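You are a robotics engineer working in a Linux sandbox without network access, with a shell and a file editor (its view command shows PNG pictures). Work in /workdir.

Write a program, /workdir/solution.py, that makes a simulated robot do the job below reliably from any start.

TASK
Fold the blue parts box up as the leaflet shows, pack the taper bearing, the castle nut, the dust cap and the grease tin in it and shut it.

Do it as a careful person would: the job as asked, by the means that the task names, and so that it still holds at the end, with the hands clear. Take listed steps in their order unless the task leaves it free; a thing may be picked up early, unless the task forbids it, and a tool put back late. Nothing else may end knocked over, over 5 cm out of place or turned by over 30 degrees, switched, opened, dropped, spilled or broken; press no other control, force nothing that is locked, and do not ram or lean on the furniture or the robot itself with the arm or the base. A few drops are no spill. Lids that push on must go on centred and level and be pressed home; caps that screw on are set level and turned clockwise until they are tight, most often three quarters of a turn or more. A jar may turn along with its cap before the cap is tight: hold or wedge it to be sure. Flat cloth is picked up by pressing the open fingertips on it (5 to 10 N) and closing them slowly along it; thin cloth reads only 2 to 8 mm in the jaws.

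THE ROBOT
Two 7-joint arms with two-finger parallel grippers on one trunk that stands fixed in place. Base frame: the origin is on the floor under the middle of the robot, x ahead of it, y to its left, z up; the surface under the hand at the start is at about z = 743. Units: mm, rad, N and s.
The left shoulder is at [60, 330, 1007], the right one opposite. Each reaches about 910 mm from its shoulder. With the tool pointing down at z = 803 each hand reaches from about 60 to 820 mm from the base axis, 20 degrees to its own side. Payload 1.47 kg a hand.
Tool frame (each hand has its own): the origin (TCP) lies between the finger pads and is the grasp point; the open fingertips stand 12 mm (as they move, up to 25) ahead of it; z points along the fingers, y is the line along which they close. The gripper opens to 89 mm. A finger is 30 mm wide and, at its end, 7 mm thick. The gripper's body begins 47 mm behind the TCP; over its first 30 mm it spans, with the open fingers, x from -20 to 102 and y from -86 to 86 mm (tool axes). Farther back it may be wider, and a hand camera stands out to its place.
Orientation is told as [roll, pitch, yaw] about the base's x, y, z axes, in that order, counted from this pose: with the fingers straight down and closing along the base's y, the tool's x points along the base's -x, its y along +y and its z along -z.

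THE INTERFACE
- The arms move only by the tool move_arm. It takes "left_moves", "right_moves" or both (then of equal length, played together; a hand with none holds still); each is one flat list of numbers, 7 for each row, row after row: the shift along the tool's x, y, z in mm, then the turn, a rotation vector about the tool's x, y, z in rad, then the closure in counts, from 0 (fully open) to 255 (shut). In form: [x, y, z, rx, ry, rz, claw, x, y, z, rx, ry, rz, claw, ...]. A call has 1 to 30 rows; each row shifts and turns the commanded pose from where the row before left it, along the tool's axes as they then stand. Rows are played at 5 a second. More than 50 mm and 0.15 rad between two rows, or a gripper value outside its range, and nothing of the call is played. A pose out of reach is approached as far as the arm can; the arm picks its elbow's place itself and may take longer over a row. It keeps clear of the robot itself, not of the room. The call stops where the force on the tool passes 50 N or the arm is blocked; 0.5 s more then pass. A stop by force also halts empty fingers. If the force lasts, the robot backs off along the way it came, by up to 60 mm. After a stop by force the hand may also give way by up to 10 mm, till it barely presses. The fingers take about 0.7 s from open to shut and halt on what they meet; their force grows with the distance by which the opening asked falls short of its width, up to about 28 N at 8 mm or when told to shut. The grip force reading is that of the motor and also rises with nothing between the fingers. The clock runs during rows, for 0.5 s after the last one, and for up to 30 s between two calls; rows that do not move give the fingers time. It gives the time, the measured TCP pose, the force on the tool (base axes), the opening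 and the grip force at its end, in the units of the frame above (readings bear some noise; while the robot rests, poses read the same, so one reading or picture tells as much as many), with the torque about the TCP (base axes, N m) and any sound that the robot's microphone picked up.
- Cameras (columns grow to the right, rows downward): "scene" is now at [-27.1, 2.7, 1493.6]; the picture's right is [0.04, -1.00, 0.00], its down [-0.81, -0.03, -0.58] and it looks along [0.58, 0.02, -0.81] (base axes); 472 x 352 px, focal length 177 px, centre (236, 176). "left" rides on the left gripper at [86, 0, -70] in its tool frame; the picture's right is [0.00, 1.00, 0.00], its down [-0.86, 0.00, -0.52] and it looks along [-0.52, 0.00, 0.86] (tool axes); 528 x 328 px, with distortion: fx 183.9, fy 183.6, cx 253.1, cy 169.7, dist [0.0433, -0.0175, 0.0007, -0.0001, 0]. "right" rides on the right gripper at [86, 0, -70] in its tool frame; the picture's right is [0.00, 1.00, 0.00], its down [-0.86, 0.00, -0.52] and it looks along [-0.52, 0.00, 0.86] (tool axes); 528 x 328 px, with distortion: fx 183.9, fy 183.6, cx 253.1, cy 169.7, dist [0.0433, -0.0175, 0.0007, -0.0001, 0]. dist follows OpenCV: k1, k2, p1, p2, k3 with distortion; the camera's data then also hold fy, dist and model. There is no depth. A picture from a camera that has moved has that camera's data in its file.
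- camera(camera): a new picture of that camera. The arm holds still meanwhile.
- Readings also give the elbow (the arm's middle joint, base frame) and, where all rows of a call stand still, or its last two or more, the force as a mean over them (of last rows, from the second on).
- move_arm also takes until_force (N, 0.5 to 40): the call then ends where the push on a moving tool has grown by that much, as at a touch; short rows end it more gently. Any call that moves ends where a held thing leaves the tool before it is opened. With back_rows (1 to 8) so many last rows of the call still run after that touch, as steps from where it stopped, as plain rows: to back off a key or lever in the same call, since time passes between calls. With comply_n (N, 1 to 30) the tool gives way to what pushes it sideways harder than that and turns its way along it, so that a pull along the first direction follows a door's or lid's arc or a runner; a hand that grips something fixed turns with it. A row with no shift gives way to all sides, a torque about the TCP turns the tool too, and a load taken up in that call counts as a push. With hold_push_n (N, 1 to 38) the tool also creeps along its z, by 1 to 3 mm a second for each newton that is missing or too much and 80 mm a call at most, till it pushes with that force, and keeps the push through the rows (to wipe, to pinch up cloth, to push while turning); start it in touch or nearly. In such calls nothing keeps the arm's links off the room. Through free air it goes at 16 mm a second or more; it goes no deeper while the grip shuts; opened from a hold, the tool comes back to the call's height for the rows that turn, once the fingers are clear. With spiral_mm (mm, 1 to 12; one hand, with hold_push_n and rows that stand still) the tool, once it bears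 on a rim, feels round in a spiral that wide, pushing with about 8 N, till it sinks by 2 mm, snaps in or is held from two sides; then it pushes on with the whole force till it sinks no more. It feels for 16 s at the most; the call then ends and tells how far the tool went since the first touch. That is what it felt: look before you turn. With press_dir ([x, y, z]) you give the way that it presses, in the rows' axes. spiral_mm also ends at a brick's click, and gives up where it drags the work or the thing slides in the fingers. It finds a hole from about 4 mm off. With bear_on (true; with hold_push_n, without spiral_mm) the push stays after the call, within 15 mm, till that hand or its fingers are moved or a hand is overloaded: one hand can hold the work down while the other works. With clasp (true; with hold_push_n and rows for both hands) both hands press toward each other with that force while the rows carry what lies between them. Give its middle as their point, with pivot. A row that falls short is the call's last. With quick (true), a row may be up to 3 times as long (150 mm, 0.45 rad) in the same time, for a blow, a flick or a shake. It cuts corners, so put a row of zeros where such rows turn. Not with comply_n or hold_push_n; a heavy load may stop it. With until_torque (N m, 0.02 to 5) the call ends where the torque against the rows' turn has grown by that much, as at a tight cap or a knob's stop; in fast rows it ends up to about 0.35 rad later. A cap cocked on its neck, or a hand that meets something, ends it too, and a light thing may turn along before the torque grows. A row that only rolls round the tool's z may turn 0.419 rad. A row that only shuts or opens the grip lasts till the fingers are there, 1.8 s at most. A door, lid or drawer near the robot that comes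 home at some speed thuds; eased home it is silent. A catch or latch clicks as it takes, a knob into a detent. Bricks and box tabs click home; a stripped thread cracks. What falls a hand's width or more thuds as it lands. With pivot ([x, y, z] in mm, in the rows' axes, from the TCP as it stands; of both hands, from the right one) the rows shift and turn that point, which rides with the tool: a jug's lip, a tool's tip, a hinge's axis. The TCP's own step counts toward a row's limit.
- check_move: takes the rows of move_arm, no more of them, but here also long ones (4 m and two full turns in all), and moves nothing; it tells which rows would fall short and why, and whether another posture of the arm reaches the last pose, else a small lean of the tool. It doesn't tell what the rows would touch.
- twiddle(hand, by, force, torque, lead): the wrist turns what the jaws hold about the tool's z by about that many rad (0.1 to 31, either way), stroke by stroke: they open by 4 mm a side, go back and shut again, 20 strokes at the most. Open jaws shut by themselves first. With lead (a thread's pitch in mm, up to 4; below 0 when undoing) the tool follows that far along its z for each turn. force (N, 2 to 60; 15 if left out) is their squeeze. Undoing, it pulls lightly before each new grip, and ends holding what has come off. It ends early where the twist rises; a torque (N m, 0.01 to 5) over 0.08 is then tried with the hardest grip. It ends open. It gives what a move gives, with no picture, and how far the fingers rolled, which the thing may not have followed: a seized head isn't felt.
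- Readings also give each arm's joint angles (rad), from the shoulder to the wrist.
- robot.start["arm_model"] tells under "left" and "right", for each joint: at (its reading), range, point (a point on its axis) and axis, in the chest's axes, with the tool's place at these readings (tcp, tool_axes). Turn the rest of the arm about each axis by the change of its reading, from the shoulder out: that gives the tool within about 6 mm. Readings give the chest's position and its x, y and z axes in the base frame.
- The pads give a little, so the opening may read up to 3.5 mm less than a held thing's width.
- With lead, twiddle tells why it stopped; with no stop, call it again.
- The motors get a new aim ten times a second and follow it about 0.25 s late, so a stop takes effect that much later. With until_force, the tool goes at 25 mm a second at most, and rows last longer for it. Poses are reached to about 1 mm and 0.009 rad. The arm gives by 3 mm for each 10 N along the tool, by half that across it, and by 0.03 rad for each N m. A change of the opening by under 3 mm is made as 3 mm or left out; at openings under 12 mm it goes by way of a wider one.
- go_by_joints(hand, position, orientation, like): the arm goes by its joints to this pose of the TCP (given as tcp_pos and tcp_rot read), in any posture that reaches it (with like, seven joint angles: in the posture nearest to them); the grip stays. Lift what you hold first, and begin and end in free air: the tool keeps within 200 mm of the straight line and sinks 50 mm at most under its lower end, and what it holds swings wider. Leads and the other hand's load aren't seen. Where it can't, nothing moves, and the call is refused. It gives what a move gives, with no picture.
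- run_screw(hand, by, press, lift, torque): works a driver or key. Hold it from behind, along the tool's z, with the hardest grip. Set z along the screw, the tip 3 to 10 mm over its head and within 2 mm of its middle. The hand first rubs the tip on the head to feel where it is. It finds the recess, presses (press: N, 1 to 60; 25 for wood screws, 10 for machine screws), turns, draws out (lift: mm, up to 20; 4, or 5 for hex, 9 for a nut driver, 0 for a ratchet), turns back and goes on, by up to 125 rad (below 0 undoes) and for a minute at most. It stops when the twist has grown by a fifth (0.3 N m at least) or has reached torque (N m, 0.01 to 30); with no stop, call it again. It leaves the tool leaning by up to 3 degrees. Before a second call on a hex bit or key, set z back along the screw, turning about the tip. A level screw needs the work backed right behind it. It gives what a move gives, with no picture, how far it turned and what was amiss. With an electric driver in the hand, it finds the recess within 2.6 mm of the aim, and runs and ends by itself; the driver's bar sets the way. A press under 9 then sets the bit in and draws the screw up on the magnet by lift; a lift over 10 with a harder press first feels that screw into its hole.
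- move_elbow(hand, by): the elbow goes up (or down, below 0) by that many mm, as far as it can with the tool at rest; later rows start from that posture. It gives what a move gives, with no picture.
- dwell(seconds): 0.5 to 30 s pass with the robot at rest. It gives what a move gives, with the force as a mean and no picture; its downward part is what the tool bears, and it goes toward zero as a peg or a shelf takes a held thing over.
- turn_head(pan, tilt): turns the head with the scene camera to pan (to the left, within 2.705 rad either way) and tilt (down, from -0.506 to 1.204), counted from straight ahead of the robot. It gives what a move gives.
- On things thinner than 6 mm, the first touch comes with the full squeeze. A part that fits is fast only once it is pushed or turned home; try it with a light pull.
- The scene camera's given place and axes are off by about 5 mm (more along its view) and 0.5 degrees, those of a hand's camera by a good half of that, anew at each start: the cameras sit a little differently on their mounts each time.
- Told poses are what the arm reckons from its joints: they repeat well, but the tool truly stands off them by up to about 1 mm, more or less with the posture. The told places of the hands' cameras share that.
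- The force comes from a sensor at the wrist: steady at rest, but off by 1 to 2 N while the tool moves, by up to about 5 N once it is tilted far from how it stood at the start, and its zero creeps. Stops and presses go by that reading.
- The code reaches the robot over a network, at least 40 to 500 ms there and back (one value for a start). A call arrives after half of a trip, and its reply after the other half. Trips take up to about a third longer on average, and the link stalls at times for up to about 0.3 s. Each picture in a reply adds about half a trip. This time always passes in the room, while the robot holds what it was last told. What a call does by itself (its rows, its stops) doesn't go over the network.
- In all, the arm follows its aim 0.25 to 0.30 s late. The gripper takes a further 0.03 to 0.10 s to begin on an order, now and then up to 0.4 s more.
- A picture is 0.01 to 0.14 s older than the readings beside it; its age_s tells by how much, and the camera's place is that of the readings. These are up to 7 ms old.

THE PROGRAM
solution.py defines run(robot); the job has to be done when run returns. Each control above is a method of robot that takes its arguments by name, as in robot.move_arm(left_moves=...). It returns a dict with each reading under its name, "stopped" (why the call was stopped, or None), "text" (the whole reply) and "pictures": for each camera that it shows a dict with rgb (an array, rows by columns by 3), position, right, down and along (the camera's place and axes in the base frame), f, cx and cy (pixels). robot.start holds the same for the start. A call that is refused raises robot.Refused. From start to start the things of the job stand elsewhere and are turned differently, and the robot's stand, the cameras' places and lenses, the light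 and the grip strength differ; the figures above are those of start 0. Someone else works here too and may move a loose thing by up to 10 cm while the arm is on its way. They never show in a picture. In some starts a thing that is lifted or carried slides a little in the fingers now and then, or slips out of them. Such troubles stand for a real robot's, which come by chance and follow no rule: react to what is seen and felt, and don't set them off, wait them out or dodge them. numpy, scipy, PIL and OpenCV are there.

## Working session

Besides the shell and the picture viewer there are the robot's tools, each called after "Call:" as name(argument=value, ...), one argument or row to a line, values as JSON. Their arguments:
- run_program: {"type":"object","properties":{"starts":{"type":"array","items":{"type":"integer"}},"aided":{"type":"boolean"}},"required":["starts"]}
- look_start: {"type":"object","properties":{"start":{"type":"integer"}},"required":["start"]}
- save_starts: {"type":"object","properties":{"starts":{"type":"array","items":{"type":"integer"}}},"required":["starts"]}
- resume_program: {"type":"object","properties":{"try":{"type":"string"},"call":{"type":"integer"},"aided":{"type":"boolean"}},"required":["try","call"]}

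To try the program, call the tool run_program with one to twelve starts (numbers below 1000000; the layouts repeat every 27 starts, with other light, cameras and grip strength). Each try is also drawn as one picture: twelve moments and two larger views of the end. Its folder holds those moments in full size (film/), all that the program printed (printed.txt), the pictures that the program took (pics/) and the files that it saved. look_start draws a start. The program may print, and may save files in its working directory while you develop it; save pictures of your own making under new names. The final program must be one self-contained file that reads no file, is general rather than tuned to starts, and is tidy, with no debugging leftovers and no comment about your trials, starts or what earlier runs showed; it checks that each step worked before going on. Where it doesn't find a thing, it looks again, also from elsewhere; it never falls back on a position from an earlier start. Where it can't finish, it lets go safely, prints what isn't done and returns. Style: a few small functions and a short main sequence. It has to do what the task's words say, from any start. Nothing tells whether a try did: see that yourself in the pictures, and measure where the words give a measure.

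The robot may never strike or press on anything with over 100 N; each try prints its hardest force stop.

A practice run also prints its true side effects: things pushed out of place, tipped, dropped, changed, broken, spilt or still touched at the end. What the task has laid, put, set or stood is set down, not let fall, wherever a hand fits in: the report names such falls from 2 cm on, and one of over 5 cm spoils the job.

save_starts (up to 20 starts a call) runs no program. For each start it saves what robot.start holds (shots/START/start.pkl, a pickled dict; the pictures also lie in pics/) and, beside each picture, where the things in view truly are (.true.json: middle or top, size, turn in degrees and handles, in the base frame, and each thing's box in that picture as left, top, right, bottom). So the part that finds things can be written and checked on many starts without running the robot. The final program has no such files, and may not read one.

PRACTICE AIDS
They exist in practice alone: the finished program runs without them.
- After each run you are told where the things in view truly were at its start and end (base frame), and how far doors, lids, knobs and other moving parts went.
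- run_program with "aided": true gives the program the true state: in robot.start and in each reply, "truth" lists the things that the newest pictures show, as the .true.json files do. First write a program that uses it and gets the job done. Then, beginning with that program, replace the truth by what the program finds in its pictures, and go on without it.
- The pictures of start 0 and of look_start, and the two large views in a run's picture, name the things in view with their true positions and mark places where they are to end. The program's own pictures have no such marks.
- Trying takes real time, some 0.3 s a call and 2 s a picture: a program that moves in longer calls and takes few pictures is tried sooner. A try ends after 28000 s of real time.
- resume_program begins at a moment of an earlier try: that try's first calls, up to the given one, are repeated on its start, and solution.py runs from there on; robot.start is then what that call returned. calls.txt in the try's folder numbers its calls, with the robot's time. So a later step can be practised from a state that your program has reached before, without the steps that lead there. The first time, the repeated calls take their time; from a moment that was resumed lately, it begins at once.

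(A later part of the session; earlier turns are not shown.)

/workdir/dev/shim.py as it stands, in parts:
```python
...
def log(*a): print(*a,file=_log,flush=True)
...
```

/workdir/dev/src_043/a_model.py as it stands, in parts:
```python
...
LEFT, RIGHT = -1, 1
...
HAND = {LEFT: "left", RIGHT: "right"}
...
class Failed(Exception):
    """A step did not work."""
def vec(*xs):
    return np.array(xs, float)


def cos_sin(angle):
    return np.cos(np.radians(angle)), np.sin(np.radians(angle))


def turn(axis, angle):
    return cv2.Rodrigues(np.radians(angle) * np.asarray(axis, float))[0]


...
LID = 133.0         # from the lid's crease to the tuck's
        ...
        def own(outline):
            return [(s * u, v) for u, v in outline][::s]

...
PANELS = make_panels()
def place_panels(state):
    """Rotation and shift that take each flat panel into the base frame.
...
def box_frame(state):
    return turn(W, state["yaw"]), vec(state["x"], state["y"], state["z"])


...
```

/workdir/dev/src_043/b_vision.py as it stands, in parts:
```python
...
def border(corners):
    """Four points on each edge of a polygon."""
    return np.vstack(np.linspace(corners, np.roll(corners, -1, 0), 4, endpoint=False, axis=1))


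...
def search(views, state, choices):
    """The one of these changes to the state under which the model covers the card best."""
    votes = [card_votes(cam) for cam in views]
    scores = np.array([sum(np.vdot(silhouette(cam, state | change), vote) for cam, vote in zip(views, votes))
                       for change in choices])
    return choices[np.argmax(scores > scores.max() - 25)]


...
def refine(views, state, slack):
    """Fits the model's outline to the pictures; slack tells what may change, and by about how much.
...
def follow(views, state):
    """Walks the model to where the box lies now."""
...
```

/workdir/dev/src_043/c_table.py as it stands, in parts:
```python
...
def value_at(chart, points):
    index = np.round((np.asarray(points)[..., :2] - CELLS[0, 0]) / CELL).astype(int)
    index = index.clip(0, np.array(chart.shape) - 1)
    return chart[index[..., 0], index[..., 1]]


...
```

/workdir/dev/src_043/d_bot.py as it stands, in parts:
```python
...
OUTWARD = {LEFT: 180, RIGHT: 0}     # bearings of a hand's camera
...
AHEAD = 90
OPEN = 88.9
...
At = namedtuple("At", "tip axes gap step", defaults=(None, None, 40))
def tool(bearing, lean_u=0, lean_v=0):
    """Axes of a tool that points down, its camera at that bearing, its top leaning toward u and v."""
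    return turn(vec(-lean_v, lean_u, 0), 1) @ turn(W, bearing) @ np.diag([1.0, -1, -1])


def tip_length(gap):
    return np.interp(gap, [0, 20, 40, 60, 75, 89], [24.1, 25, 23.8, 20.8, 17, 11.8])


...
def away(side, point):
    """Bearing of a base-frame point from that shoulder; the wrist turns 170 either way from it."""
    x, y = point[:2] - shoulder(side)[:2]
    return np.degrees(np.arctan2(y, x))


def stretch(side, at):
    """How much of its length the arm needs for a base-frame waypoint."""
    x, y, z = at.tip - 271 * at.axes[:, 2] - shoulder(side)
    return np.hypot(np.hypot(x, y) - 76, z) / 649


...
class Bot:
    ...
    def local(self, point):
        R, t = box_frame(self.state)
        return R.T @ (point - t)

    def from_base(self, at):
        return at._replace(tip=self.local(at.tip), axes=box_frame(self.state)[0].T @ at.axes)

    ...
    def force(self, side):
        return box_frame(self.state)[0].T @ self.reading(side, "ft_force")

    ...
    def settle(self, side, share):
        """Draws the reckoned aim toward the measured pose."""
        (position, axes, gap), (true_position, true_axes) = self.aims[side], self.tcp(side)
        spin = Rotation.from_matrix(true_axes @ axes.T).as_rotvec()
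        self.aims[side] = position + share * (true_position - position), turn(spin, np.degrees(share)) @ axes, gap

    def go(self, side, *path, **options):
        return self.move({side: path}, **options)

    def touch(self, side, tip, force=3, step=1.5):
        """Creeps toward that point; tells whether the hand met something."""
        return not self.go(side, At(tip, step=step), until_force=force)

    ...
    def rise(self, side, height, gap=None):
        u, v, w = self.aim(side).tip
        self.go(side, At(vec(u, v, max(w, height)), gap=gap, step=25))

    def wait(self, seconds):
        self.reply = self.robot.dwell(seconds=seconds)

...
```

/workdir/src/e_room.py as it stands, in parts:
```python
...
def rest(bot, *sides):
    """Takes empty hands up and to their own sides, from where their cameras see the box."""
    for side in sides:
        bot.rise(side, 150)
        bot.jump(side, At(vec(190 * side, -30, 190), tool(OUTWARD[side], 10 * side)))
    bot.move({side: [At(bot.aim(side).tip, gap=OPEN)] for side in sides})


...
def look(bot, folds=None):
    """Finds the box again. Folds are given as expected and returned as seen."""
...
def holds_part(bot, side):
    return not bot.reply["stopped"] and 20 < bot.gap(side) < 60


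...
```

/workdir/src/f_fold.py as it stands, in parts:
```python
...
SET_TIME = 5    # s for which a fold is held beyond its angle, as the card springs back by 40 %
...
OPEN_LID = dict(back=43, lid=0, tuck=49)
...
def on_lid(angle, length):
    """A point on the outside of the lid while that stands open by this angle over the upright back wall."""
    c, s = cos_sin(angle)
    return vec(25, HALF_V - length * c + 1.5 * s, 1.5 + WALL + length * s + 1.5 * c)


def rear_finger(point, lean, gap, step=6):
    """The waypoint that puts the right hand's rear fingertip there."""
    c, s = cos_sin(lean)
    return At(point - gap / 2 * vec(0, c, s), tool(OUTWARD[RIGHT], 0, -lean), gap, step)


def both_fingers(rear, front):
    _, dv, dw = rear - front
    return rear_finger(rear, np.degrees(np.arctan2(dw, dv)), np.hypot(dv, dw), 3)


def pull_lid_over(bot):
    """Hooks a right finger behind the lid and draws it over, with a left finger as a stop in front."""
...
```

View /workdir/dev/m.png

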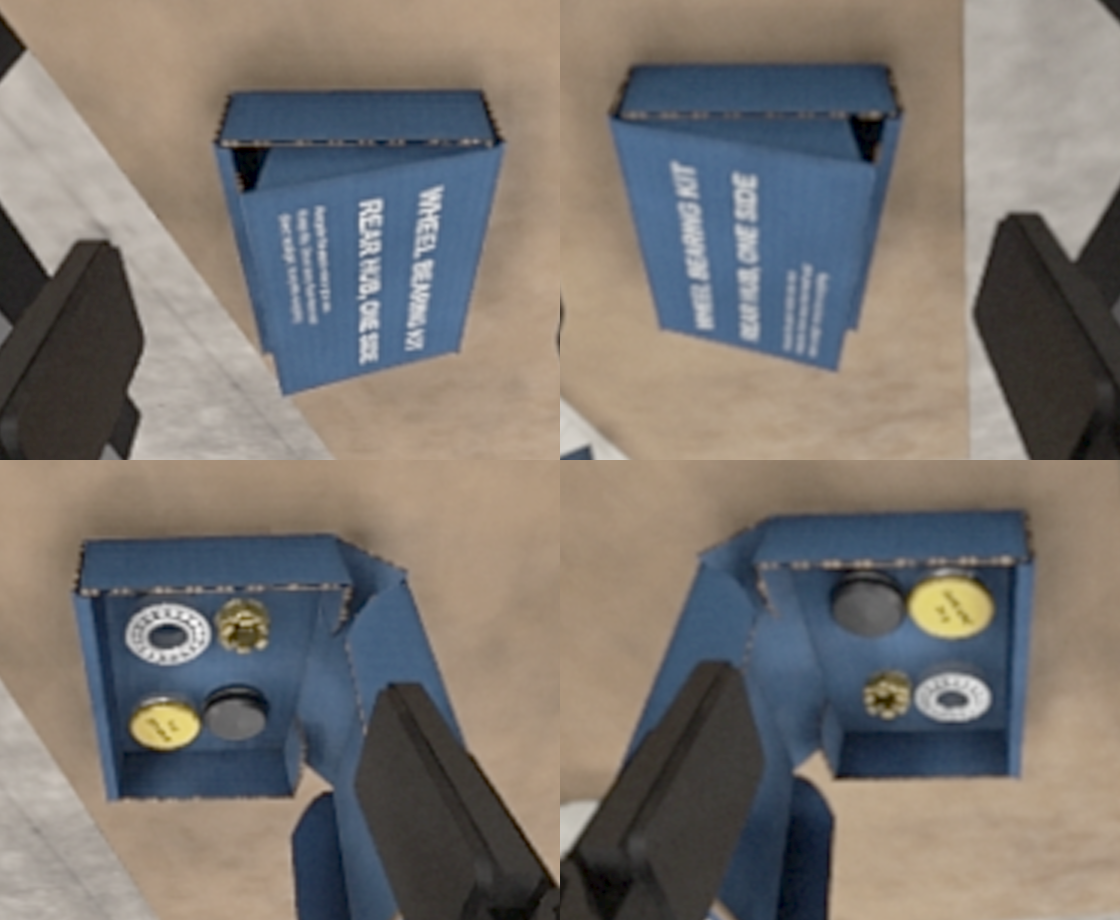

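```bash
cd /workdir && cp -r src dev/src_044 && dev/P <<'E'
@@ a
from collections import defaultdict, namedtuple
==>
import re
from collections import defaultdict, namedtuple
@@ d
    def aim(self, side):
...
        return self.from_base(At(position + axes[:, 2] * tip_length(gap), axes))
==>
    def aim(self, side):
        position, axes, gap = self.aims[side]
        return self.from_base(At(position + axes[:, 2] * tip_length(gap), axes, gap))

    def pose_of(self, at):
        """The TCP's position and axes in the base frame, and the opening."""
        R, t = box_frame(self.state)
        return R @ (at.tip - at.axes[:, 2] * tip_length(at.gap)) + t, R @ at.axes, at.gap
@@ d
    def rows(self, side, path):
...
        return not self.reply["stopped"]
==>
    def in_steps(self, side, path):
        """The path with one full waypoint for each row."""
        steps = [self.aim(side)]
        for at in path:
            last = steps[-1]
            spin = np.zeros(3) if at.axes is None else spin_between(last.axes, at.axes)
            widening = 0 if at.gap is None else at.gap - last.gap
            n = 1 + int(max(np.linalg.norm(at.tip - last.tip) / at.step, np.linalg.norm(spin) / 0.14) - 1e-6)
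            steps += [At(last.tip + share * (at.tip - last.tip), last.axes @ turn(spin, np.degrees(share)),
                         last.gap + share * widening, at.step) for share in np.arange(1, n + 1) / n]
        return steps[1:]

    def rows(self, side, steps):
        """The numbers for move_arm; the aim goes on to the last of these steps."""
        numbers = []
        for at in steps:
            position, axes, _ = self.aims[side]
            goal, turned, gap = self.aims[side] = self.pose_of(at)
            numbers += [*axes.T @ (goal - position), *spin_between(axes, turned), 255 * np.clip(1 - gap / OPEN, 0, 1)]
        return list(map(float, numbers))

    def move(self, paths, **options):
        """Plays a path for each hand named; tells whether they ran to their ends.

        It goes on where a thing leaves the fingers, since card does so at each light touch."""
        steps = {side: self.in_steps(side, path) for side, path in paths.items()}
        length = max(map(len, steps.values()))
        steps = {side: own + own[-1:] * (length - len(own)) for side, own in steps.items()}
        moves = {f"{HAND[side]}_moves": self.rows(side, own[:30]) for side, own in steps.items()}
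        self.reply = self.robot.move_arm(**moves, **options)
        stopped, text = self.reply["stopped"], self.reply["text"]
        self.clicks += text.count("click")
        for side in paths:
            if stopped or np.linalg.norm(self.force(side)) < 2:
                self.settle(side, 1 if stopped else 0.3)
        if stopped and "passed its limit" in stopped:
            raise Failed("a hand ran into something")
        if stopped and "left the tool" not in stopped:
            return False
        row = re.search(r"stopped in row (\d+)", text)
        played = max(1, int(row[1])) if row else 30
        return played >= length or self.move({side: own[played:] for side, own in steps.items()}, **options)
@@ d
        spin = Rotation.from_matrix(true_axes @ axes.T).as_rotvec()
        self.aims[side] = position + share * (true_position - position), turn(spin, np.degrees(share)) @ axes, gap
==>
        turned = axes @ turn(spin_between(axes, true_axes), np.degrees(share))
        self.aims[side] = position + share * (true_position - position), turned, gap
@@ d
        R, t = box_frame(self.state)
        axes, gap = R @ at.axes, self.aims[side][2]
        position = R @ at.tip + t - axes[:, 2] * tip_length(gap)
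==>
        position, axes, gap = self.pose_of(at._replace(gap=self.aim(side).gap))
@@ d
def swung(at, centre, axis, angle):
==>
def spin_between(axes, turned):
    return Rotation.from_matrix(axes.T @ turned).as_rotvec()


def swung(at, centre, axis, angle):
@@ e
def fit_box(views, state, folds):
...
    return fitting > 30
==>
def fit_box(views, state, folds):
    """Fits the box's place and these folds, if enough of its outline is found, and tells so."""
    trial = state.copy()
    for _ in range(2):
        for name, expected in folds.items():
            angles = sorted(range(min(expected, 0), 121, 6), key=lambda angle: abs(angle - expected))
            trial |= search(views, trial, [{name: angle} for angle in [expected] + angles])
        follow(views, trial)
    changes, fitting = refine(views, trial, dict(x=6, y=6, yaw=3) | dict.fromkeys(folds, 4))
    if fitting > 30:
        state |= trial | changes
    return fitting > 30
@@ e
def plan_grasp(bot, part, others):
...
    return best[0], waypoint(*best)
==>
def inside_hand(at, points):
    """How many of these points the open hand would run into on its way to a waypoint."""
    x, y, z = ((points - at.tip) @ at.axes).T
    return np.sum((abs(y) < np.interp(z, [-60, 0], [98, 55])) & (x > -35) & (x < np.where(z < -45, 125, 25)))


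def plan_grasp(bot, part, others):
    """The hand, and its base-frame waypoint, that takes a part with the most room and the least lean."""
    def cost(side, bearing, lean):
        at = waypoint(side, bearing, lean)
        x, y, z = at.axes.T
        body = [part + a * x + b * y - 70 * z for a, b in ((110, 45), (110, -45), (0, 90), (0, -90))]
        crowding = sum(max(0, 50 - np.linalg.norm(part + b * y - other)) for b in (-46, 46) for other in others)
        crowding += 10 * inside_hand(at, box) ** 0.5 + (15 - value_at(bot.off_stand, body)).clip(0).sum()
        awkward = lean / 2 + abs(bearing) / 30 + 20 * (side * bot.local(part)[0] < 0) * folded(bot)
        return crowding + awkward + 5 * stretch(side, at) + 900 * max(0, stretch(side, at) - 0.94)

    def waypoint(side, bearing, lean):
        return At(part + 5 * W, turn(W, away(side, part) + bearing) @ tool(0, -lean))

    placed = place_panels(bot.state)
    box = np.vstack([border(border([(u, v, 0) for u, v in outline])) @ placed[name][0].T + placed[name][1]
                     for name, (_, _, _, outline) in PANELS.items()])
    best = min(product(HAND, range(-135, 136, 15), range(0, 41, 5)), key=lambda choice: cost(*choice))
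    return best[0], waypoint(*best)
@@ e
def loose_parts(bot, count):
==>
def folded(bot):
    return bot.state["front"] > 45


def loose_parts(bot, count):
@@ e
 & (bot.state["front"] > 45)
==>
 & folded(bot)
@@ e
WORK_AREA = [(120, -195), (195, -100), (195, 180), (100, 295)]   # the blank, and the fingers around it
==>
WORK_AREA = [(120, -195), (195, -100), (195, 420)]   # the blank, and the hands around it
@@ f
def put_in(bot, side, places):
...
    if holds_part(bot, side):
==>
def put_in(bot, side, places):
    """Carries the held part low past the lid, over a side wall and onto the nearest of these places."""
    (u, _, _), axes = bot.aim(side)[:2]
    ahead = turn(W, AHEAD - np.degrees(np.arctan2(axes[1, 0], axes[0, 0]))) @ axes
    place = max(places, key=lambda place: side * place[0])
    bot.rise(side, 62)
    bot.go(side, At(vec(u, 0, 62), step=25), At(vec(170 * np.sign(u), 0, 62), ahead, step=25),
           At(place + 62 * W, step=25))
    if holds_part(bot, side):
@@ e
    return not bot.reply["stopped"] and 20 < bot.gap(side) < 60
==>
    return bot.aim(side).gap == 0 and 20 < bot.gap(side) < 60
@@ f
            if 20 < bot.gap(side) < 60 and bot.aims[side][2] == 0:
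==>
            if holds_part(bot, side):
@@ f
def tuck_in(bot):
...
    return back > 80 and back + lid > 174
==>
def tuck_in(bot, opening):
    """Bends the tuck in behind the front wall and presses the lid home, with a left finger as a stop behind."""
    def pinch(lid, tuck, back):
        c, s = cos_sin(tuck - lid)
        on_tuck = on_lid(lid, LID) - vec(0, 23 * c + 1.5 * s + 0.5, 23 * s - 1.5 * c + 1.4)
        return both_fingers(on_lid(lid, 101) + back * V, on_tuck + back * V)

    def press(lid, lean=0, gap=70):
        return rear_finger(on_lid(lid, 101) + 6 * V, lean, gap, 3)

    bot.go(LEFT, At(vec(-160, 105, 70), tool(OUTWARD[LEFT], -30, 8), 0), At(vec(-20, 105, 60)),
           At(vec(-15, 100, 22), step=10), At(vec(-15, 84, 22), step=4))
    bending = np.linspace((opening, 45, 0), (opening - 2, TUCK - 3, 6), 14)
    if bot.go(RIGHT, *[pinch(*stage) for stage in bending], pinch(11.5, TUCK, 6), until_force=12):
        bot.go(RIGHT, *[press(*stage) for stage in np.linspace((11.5, 25, 41), (9, 0, 70), 6)])
        if bot.go(RIGHT, press(-4), until_force=8):
            bot.wait(2 * SET_TIME)
    bot.go(LEFT, At(vec(-15, 100, 30), step=8), At(vec(-170, 100, 70)))
    bot.go(RIGHT, At(bot.aim(RIGHT).tip + 50 * W, gap=70, step=3))


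TUCK = 99


def lid_opening(bot, **expected):
    back, lid, _ = look(bot, expected)
    return 180 - back - lid


@retried
def shut_lid(bot):
    """Step 9."""
    rest(bot, LEFT, RIGHT)
    opening = lid_opening(bot, **OPEN_LID)
    if opening < 21:
        bot.go(RIGHT, rear_finger(on_lid(opening, 101) + 30 * W, 0, 66, 25))
        tuck_in(bot, max(opening, 14))
    elif pull_lid_over(bot):
        lid_opening(bot, back=90, lid=69, tuck=49)
        tuck_in(bot, 21)
    rest(bot, LEFT, RIGHT)
    bot.wait(SET_TIME)
    return lid_opening(bot, back=87, lid=96, tuck=84) < 3
E
dev/B shut_lid shut_lid 044_start5
```

```text
resume 044_start5 490
1348 lines
```

Call:
resume_program(
  try="044_start5",
  call=490,
  aided=true,
)

```text
start 5: the program ran to its end; ended at 1045 s after 30 calls; force stops 0; side effects: none; picture: runs/045_start5/film.png
truly, at the start (base frame, mm): blue parts box middle [549.0, 29.0, 747.0], turned 116.0 degrees; taper bearing middle [475.0, 227.0, 754.0], turned 130.0 degrees; blue parts box inside top [548.0, 29.0, 749.0], turned 116.0 degrees; castle nut middle [397.0, 179.0, 755.0], turned -57.0 degrees; dust cap middle [635.0, -215.0, 755.0], turned 58.0 degrees; grease tin middle [749.0, -175.0, 755.0], turned 129.0 degrees; blue parts box left back ear middle [523.0, -126.0, 747.0], turned to 0.0 degrees (shut 90.0, open 0.0); blue parts box left side middle [606.0, -85.0, 747.0], turned to 0.0 degrees (shut 90.0, open 0.0); blue parts box left lid wing middle [437.0, -158.0, 747.0], turned to 0.0 degrees (shut 90.0, open 0.0); blue parts box right side middle [492.0, 144.0, 747.0], turned to 0.0 degrees (shut 90.0, open 0.0); blue parts box right back ear middle [409.0, 103.0, 747.0], turned to 0.0 degrees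 (shut 90.0, open 0.0); blue parts box right front ear middle [578.0, 186.0, 747.0], turned to 0.0 degrees (shut 90.0, open 0.0); blue parts box left front ear middle [691.0, -43.0, 747.0], turned to -0.0 degrees (shut 90.0, open 0.0); blue parts box right lid wing middle [332.0, 54.0, 747.0], turned to 0.0 degrees (shut 90.0, open 0.0); blue parts box back wall middle [466.0, -12.0, 747.0], turned to -0.0 degrees (shut 90.0, open 0.0); blue parts box lid middle [387.0, -51.0, 747.0], turned to -0.0 degrees (shut 90.0, open 0.0)
truly, at the end (base frame, mm): blue parts box inside top [491.0, 0.0, 749.0], turned -91.0 degrees; blue parts box right side middle [487.0, -106.0, 769.0], turned to 90.2 degrees (shut 90.0, open 0.0); blue parts box right lid wing middle [492.0, -102.0, 771.0], turned to 88.2 degrees (shut 90.0, open 0.0); blue parts box left side middle [492.0, 107.0, 769.0], turned to 90.1 degrees (shut 90.0, open 0.0); blue parts box left lid wing middle [497.0, 102.0, 771.0], turned to 91.4 degrees (shut 90.0, open 0.0); blue parts box wall top middle [421.0, 2.0, 791.0], turned to 88.0 degrees (shut 90.0, open 0.0); blue parts box lid middle [497.0, 0.0, 787.0], turned to 95.3 degrees (shut 90.0, open 0.0); blue parts box inner wall middle [425.0, 2.0, 770.0], turned to 91.1 degrees (shut 90.0, open 0.0); blue parts box front wall middle [418.0, 2.0, 769.0], turned to 89.3 degrees (shut 90.0, open 0.0); blue parts box back wall middle [562.0, -1.0, 769.0], turned to 87.2 degrees (shut 90.0, open 0.0); leaflet middle [763.0, 421.0, 879.0], turned -78.0 degrees
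truly, parts that move: blue parts box left back ear turns from 90 (shut) to 0 (open) degrees: 0 at the start, -74.4 to 144.3 on the way, 89.4 at the end; blue parts box left side turns from 90 (shut) to 0 (open) degrees: 0 at the start, 0 to 159.3 on the way, 90.1 at the end; blue parts box left lid wing turns from 90 (shut) to 0 (open) degrees: 0 at the start, -0.3 to 158.7 on the way, 91.4 at the end; blue parts box right side turns from 90 (shut) to 0 (open) degrees: 0 at the start, 0 to 159.6 on the way, 90.2 at the end; blue parts box right back ear turns from 90 (shut) to 0 (open) degrees: 0 at the start, -75.3 to 144 on the way, 89.4 at the end; blue parts box right front ear turns from 90 (shut) to 0 (open) degrees: 0 at the start, -75.3 to 141.9 on the way, 89.5 at the end; blue parts box left front ear turns from 90 (shut) to 0 (open) degrees: -0 at the start, -74.4 to 144.5 on the way, 89.5 at the end; blue parts box right lid wing turns from 90 (shut) to 0 (open) degrees: 0 at the start, -0.3 to 160.1 on the way, 88.2 at the end
The box is folded, packed and shut.
```

```bash
cd /workdir; grep -v rest: runs/$(ls runs | tail -1)/log.txt | cut -c1-150
```

```text
STEP shut_lid call 490 t 967.5 cpu 1
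fit 497 lid_opening n=375 err [-1.1 -0.1] 0.0 BW 45/43 lid -2/1 LF 54/nan
 .498 978s pull_lid_over:1194 l [-15.6 -82.3  34.2] F[-0. -2.  0.] g0.0 
 .499 981s pull_lid_over:1197 r [ 24.8 193.8 105.8] F[1. 1. 0.] g60.4 LF=49
 .500 988s pull_lid_over:1198 r [ 24.7  58.8 163.6] F[1. 1. 0.] g60.4 lid=5
 .501 993s lower:1191 r [ 25.2 -32.5 117.5] F[ 1.  3. -0.] g65.7 lid=45
 .502 996s pull_lid_over:1200 l [-169.8   30.7  110.1] F[ 0. -0. -1.] g88.9 LBE=90
 .503 999s lower:1191 r [ 24.7 -57.2  83.5] F[0. 2. 1.] g65.4 lid=68
fit 505 lid_opening n=300 err [ 3.9 -0.5] -0.5 BW 90/43 lid 67/68 LF 54/49
 .506 1004s tuck_in:1214 l [-14.5  84.   22.7] F[ 1.  1. -1.] g0.0 BW=91
 .507 1009s tuck_in:1217 r [ 24.5 -41.   57.9] F[ 1. -4.  2.] g39.9 BW=86 lid=83 LF=95
 .508 1012s tuck_in:1218 r [ 25.1 -55.8  64.2] F[2. 1. 3.] g70.7 LF=91
 .509 1014s tuck_in:1219 r [ 25.1 -56.8  41.2] F[2. 1. 5.] g71.1 lid=95 LF=84
 .510 1025s tuck_in:1220 
 .511 1028s tuck_in:1221 l [-170.2  100.1   69.7] F[ 0. -0.  0.] g0.0 
 .512 1032s tuck_in:1222 r [ 24.9 -58.8  88.2] F[ 0.  0. -0.] g69.9 
 .518 1044s shut_lid:1245 
fit 520 lid_opening n=501 err [-0.4 -0.2] 0.2 BW 85/87 lid 95/95 LF 56/84
END 520 1044.5
```

```bash
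cd /workdir && sed -i 's/^TUCK = 99/TUCK = 112/; s/^    return lid_opening(bot, back=87, lid=96, tuck=84) < 3/    bot.wait(30); bot.wait(30); return lid_opening(bot, back=87, lid=96, tuck=84) < 30/' solution.py; grep -c "TUCK = 112" solution.py
```

```text
1
```

Call:
resume_program(
  try="044_start5",
  call=490,
  aided=true,
)

```text
start 5: the program ran to its end; ended at 1108 s after 32 calls; force stops 0; side effects: none; picture: runs/046_start5/film.png
truly, at the start (base frame, mm): blue parts box middle [549.0, 29.0, 747.0], turned 116.0 degrees; taper bearing middle [475.0, 227.0, 754.0], turned 130.0 degrees; blue parts box inside top [548.0, 29.0, 749.0], turned 116.0 degrees; castle nut middle [397.0, 179.0, 755.0], turned -57.0 degrees; dust cap middle [635.0, -215.0, 755.0], turned 58.0 degrees; grease tin middle [749.0, -175.0, 755.0], turned 129.0 degrees; blue parts box left back ear middle [523.0, -126.0, 747.0], turned to 0.0 degrees (shut 90.0, open 0.0); blue parts box left side middle [606.0, -85.0, 747.0], turned to 0.0 degrees (shut 90.0, open 0.0); blue parts box left lid wing middle [437.0, -158.0, 747.0], turned to 0.0 degrees (shut 90.0, open 0.0); blue parts box right side middle [492.0, 144.0, 747.0], turned to 0.0 degrees (shut 90.0, open 0.0); blue parts box right back ear middle [409.0, 103.0, 747.0], turned to 0.0 degrees (shut 90.0, open 0.0); blue parts box right front ear middle [578.0, 186.0, 747.0], turned to 0.0 degrees (shut 90.0, open 0.0); blue parts box left front ear middle [691.0, -43.0, 747.0], turned to -0.0 degrees (shut 90.0, open 0.0); blue parts box right lid wing middle [332.0, 54.0, 747.0], turned to 0.0 degrees (shut 90.0, open 0.0); blue parts box back wall middle [466.0, -12.0, 747.0], turned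 to -0.0 degrees (shut 90.0, open 0.0); blue parts box lid middle [387.0, -51.0, 747.0], turned to -0.0 degrees (shut 90.0, open 0.0)
truly, at the end (base frame, mm): blue parts box inside top [492.0, 0.0, 749.0], turned -91.0 degrees; blue parts box right side middle [488.0, -106.0, 769.0], turned to 90.2 degrees (shut 90.0, open 0.0); blue parts box right lid wing middle [493.0, -102.0, 771.0], turned to 88.7 degrees (shut 90.0, open 0.0); blue parts box left side middle [493.0, 106.0, 769.0], turned to 90.1 degrees (shut 90.0, open 0.0); blue parts box wall top middle [422.0, 2.0, 791.0], turned to 88.0 degrees (shut 90.0, open 0.0); blue parts box lid middle [497.0, 0.0, 787.0], turned to 95.6 degrees (shut 90.0, open 0.0); blue parts box inner wall middle [426.0, 2.0, 770.0], turned to 91.1 degrees (shut 90.0, open 0.0); blue parts box front wall middle [419.0, 2.0, 769.0], turned to 89.3 degrees (shut 90.0, open 0.0); blue parts box back wall middle [563.0, -2.0, 769.0], turned to 87.2 degrees (shut 90.0, open 0.0); leaflet middle [763.0, 421.0, 879.0], turned -78.0 degrees
truly, parts that move: blue parts box left back ear turns from 90 (shut) to 0 (open) degrees: 0 at the start, 0 to 90 on the way, 90 at the end; blue parts box left side turns from 90 (shut) to 0 (open) degrees: 0 at the start, 0 to 90.1 on the way, 90.1 at the end; blue parts box left lid wing turns from 90 (shut) to 0 (open) degrees: 0 at the start, 0 to 92.9 on the way, 91.8 at the end; blue parts box right side turns from 90 (shut) to 0 (open) degrees: 0 at the start, 0 to 90.2 on the way, 90.2 at the end; blue parts box right back ear turns from 90 (shut) to 0 (open) degrees: 0 at the start, 0 to 90 on the way, 89.4 at the end; blue parts box right front ear turns from 90 (shut) to 0 (open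) degrees: 0 at the start, 0 to 89.5 on the way, 89.5 at the end; blue parts box left front ear turns from 90 (shut) to 0 (open) degrees: -0 at the start, -0 to -0 on the way, -0 at the end; blue parts box right lid wing turns from 90 (shut) to 0 (open) degrees: 0 at the start, 0 to 89.4 on the way, 88.7 at the end
The box is folded, packed and shut.
```

```bash
cd /workdir; grep -E "tuck_in|fit|FAIL" runs/$(ls runs | tail -1)/log.txt | cut -c1-150
```

```text
fit 497 lid_opening n=395 err [-1.  -0.3] 0.1 BW 46/43 lid -4/1 LF 53/49
fit 505 lid_opening n=296 err [ 4.1 -0.7] -0.2 BW 90/91 lid 67/68 LF 53/49
 .506 1005s tuck_in:1214 l [-14.4  84.2  23.2] F[ 1.  1. -0.] g0.0 RBE=90 RFE=90
 .507 1010s tuck_in:1217 r [ 25.4 -38.2  58.3] F[ 2. -6.  2.] g36.5 BW=86 lid=83 LF=106
 .508 1013s tuck_in:1218 r [ 25.7 -55.1  63.9] F[1. 2. 2.] g70.3 LF=91
 .509 1015s tuck_in:1219 r [ 25.6 -57.   41.2] F[2. 1. 4.] g70.3 lid=96 LF=84
 .510 1026s tuck_in:1220 
 .511 1029s tuck_in:1221 l [-169.2  100.7   69.9] F[ 0. -0. -0.] g0.0 
 .512 1033s tuck_in:1222 r [ 26.2 -58.2  88.6] F[ 1.  1. -0.] g69.5 
fit 522 lid_opening n=488 err [-0.6 -0.5] 0.2 BW 85/87 lid 95/96 LF 57/84
```

```bash
cd /workdir && dev/P <<'E'
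@@ f
    bending = np.linspace((opening, 45, 0), (opening - 2, TUCK - 3, 6), 14)
    if bot.go(RIGHT, *[pinch(*stage) for stage in bending], pinch(11.5, TUCK, 6), until_force=12):
==>
    bending = np.linspace((opening, 45, 0), (opening - 2, 101, 6), 14)
    if bot.go(RIGHT, *[pinch(*stage) for stage in bending], pinch(11.5, 104, 6), until_force=12):
@@ f
TUCK = 99


def lid_opening
==>
def lid_opening
@@ f
press(-4), until
==>
press(-1.5), until
E
dev/B; cat > dev/S <<'E'
#!/bin/bash
# summary of all tries of the last (or given) batch, without the per-call lines
cd /workdir; n=${1:-$(ls runs | tail -1 | cut -c1-3)}
for d in runs/${n}*; do echo "== $d $(for k in 'drag:' 'pry:' 'fold_ear' 'lock_front' 'tuck_in' ; do echo -n "$k$(grep -c "^ \..* $k" $d/log.txt) "; done) picks $(grep -cE '^parts( \[[^]]*\][a-z0-9]*)?$' $d/log.txt)"; grep -v '^ \.' $d/log.txt | grep -E "${2:-FAILED|>>}" | grep -v 'heard: click, click' | cut -c1-140; grep OFF $d/log.txt | cut -c1-150 | head -4; done
E
```

```text
1345 lines
```

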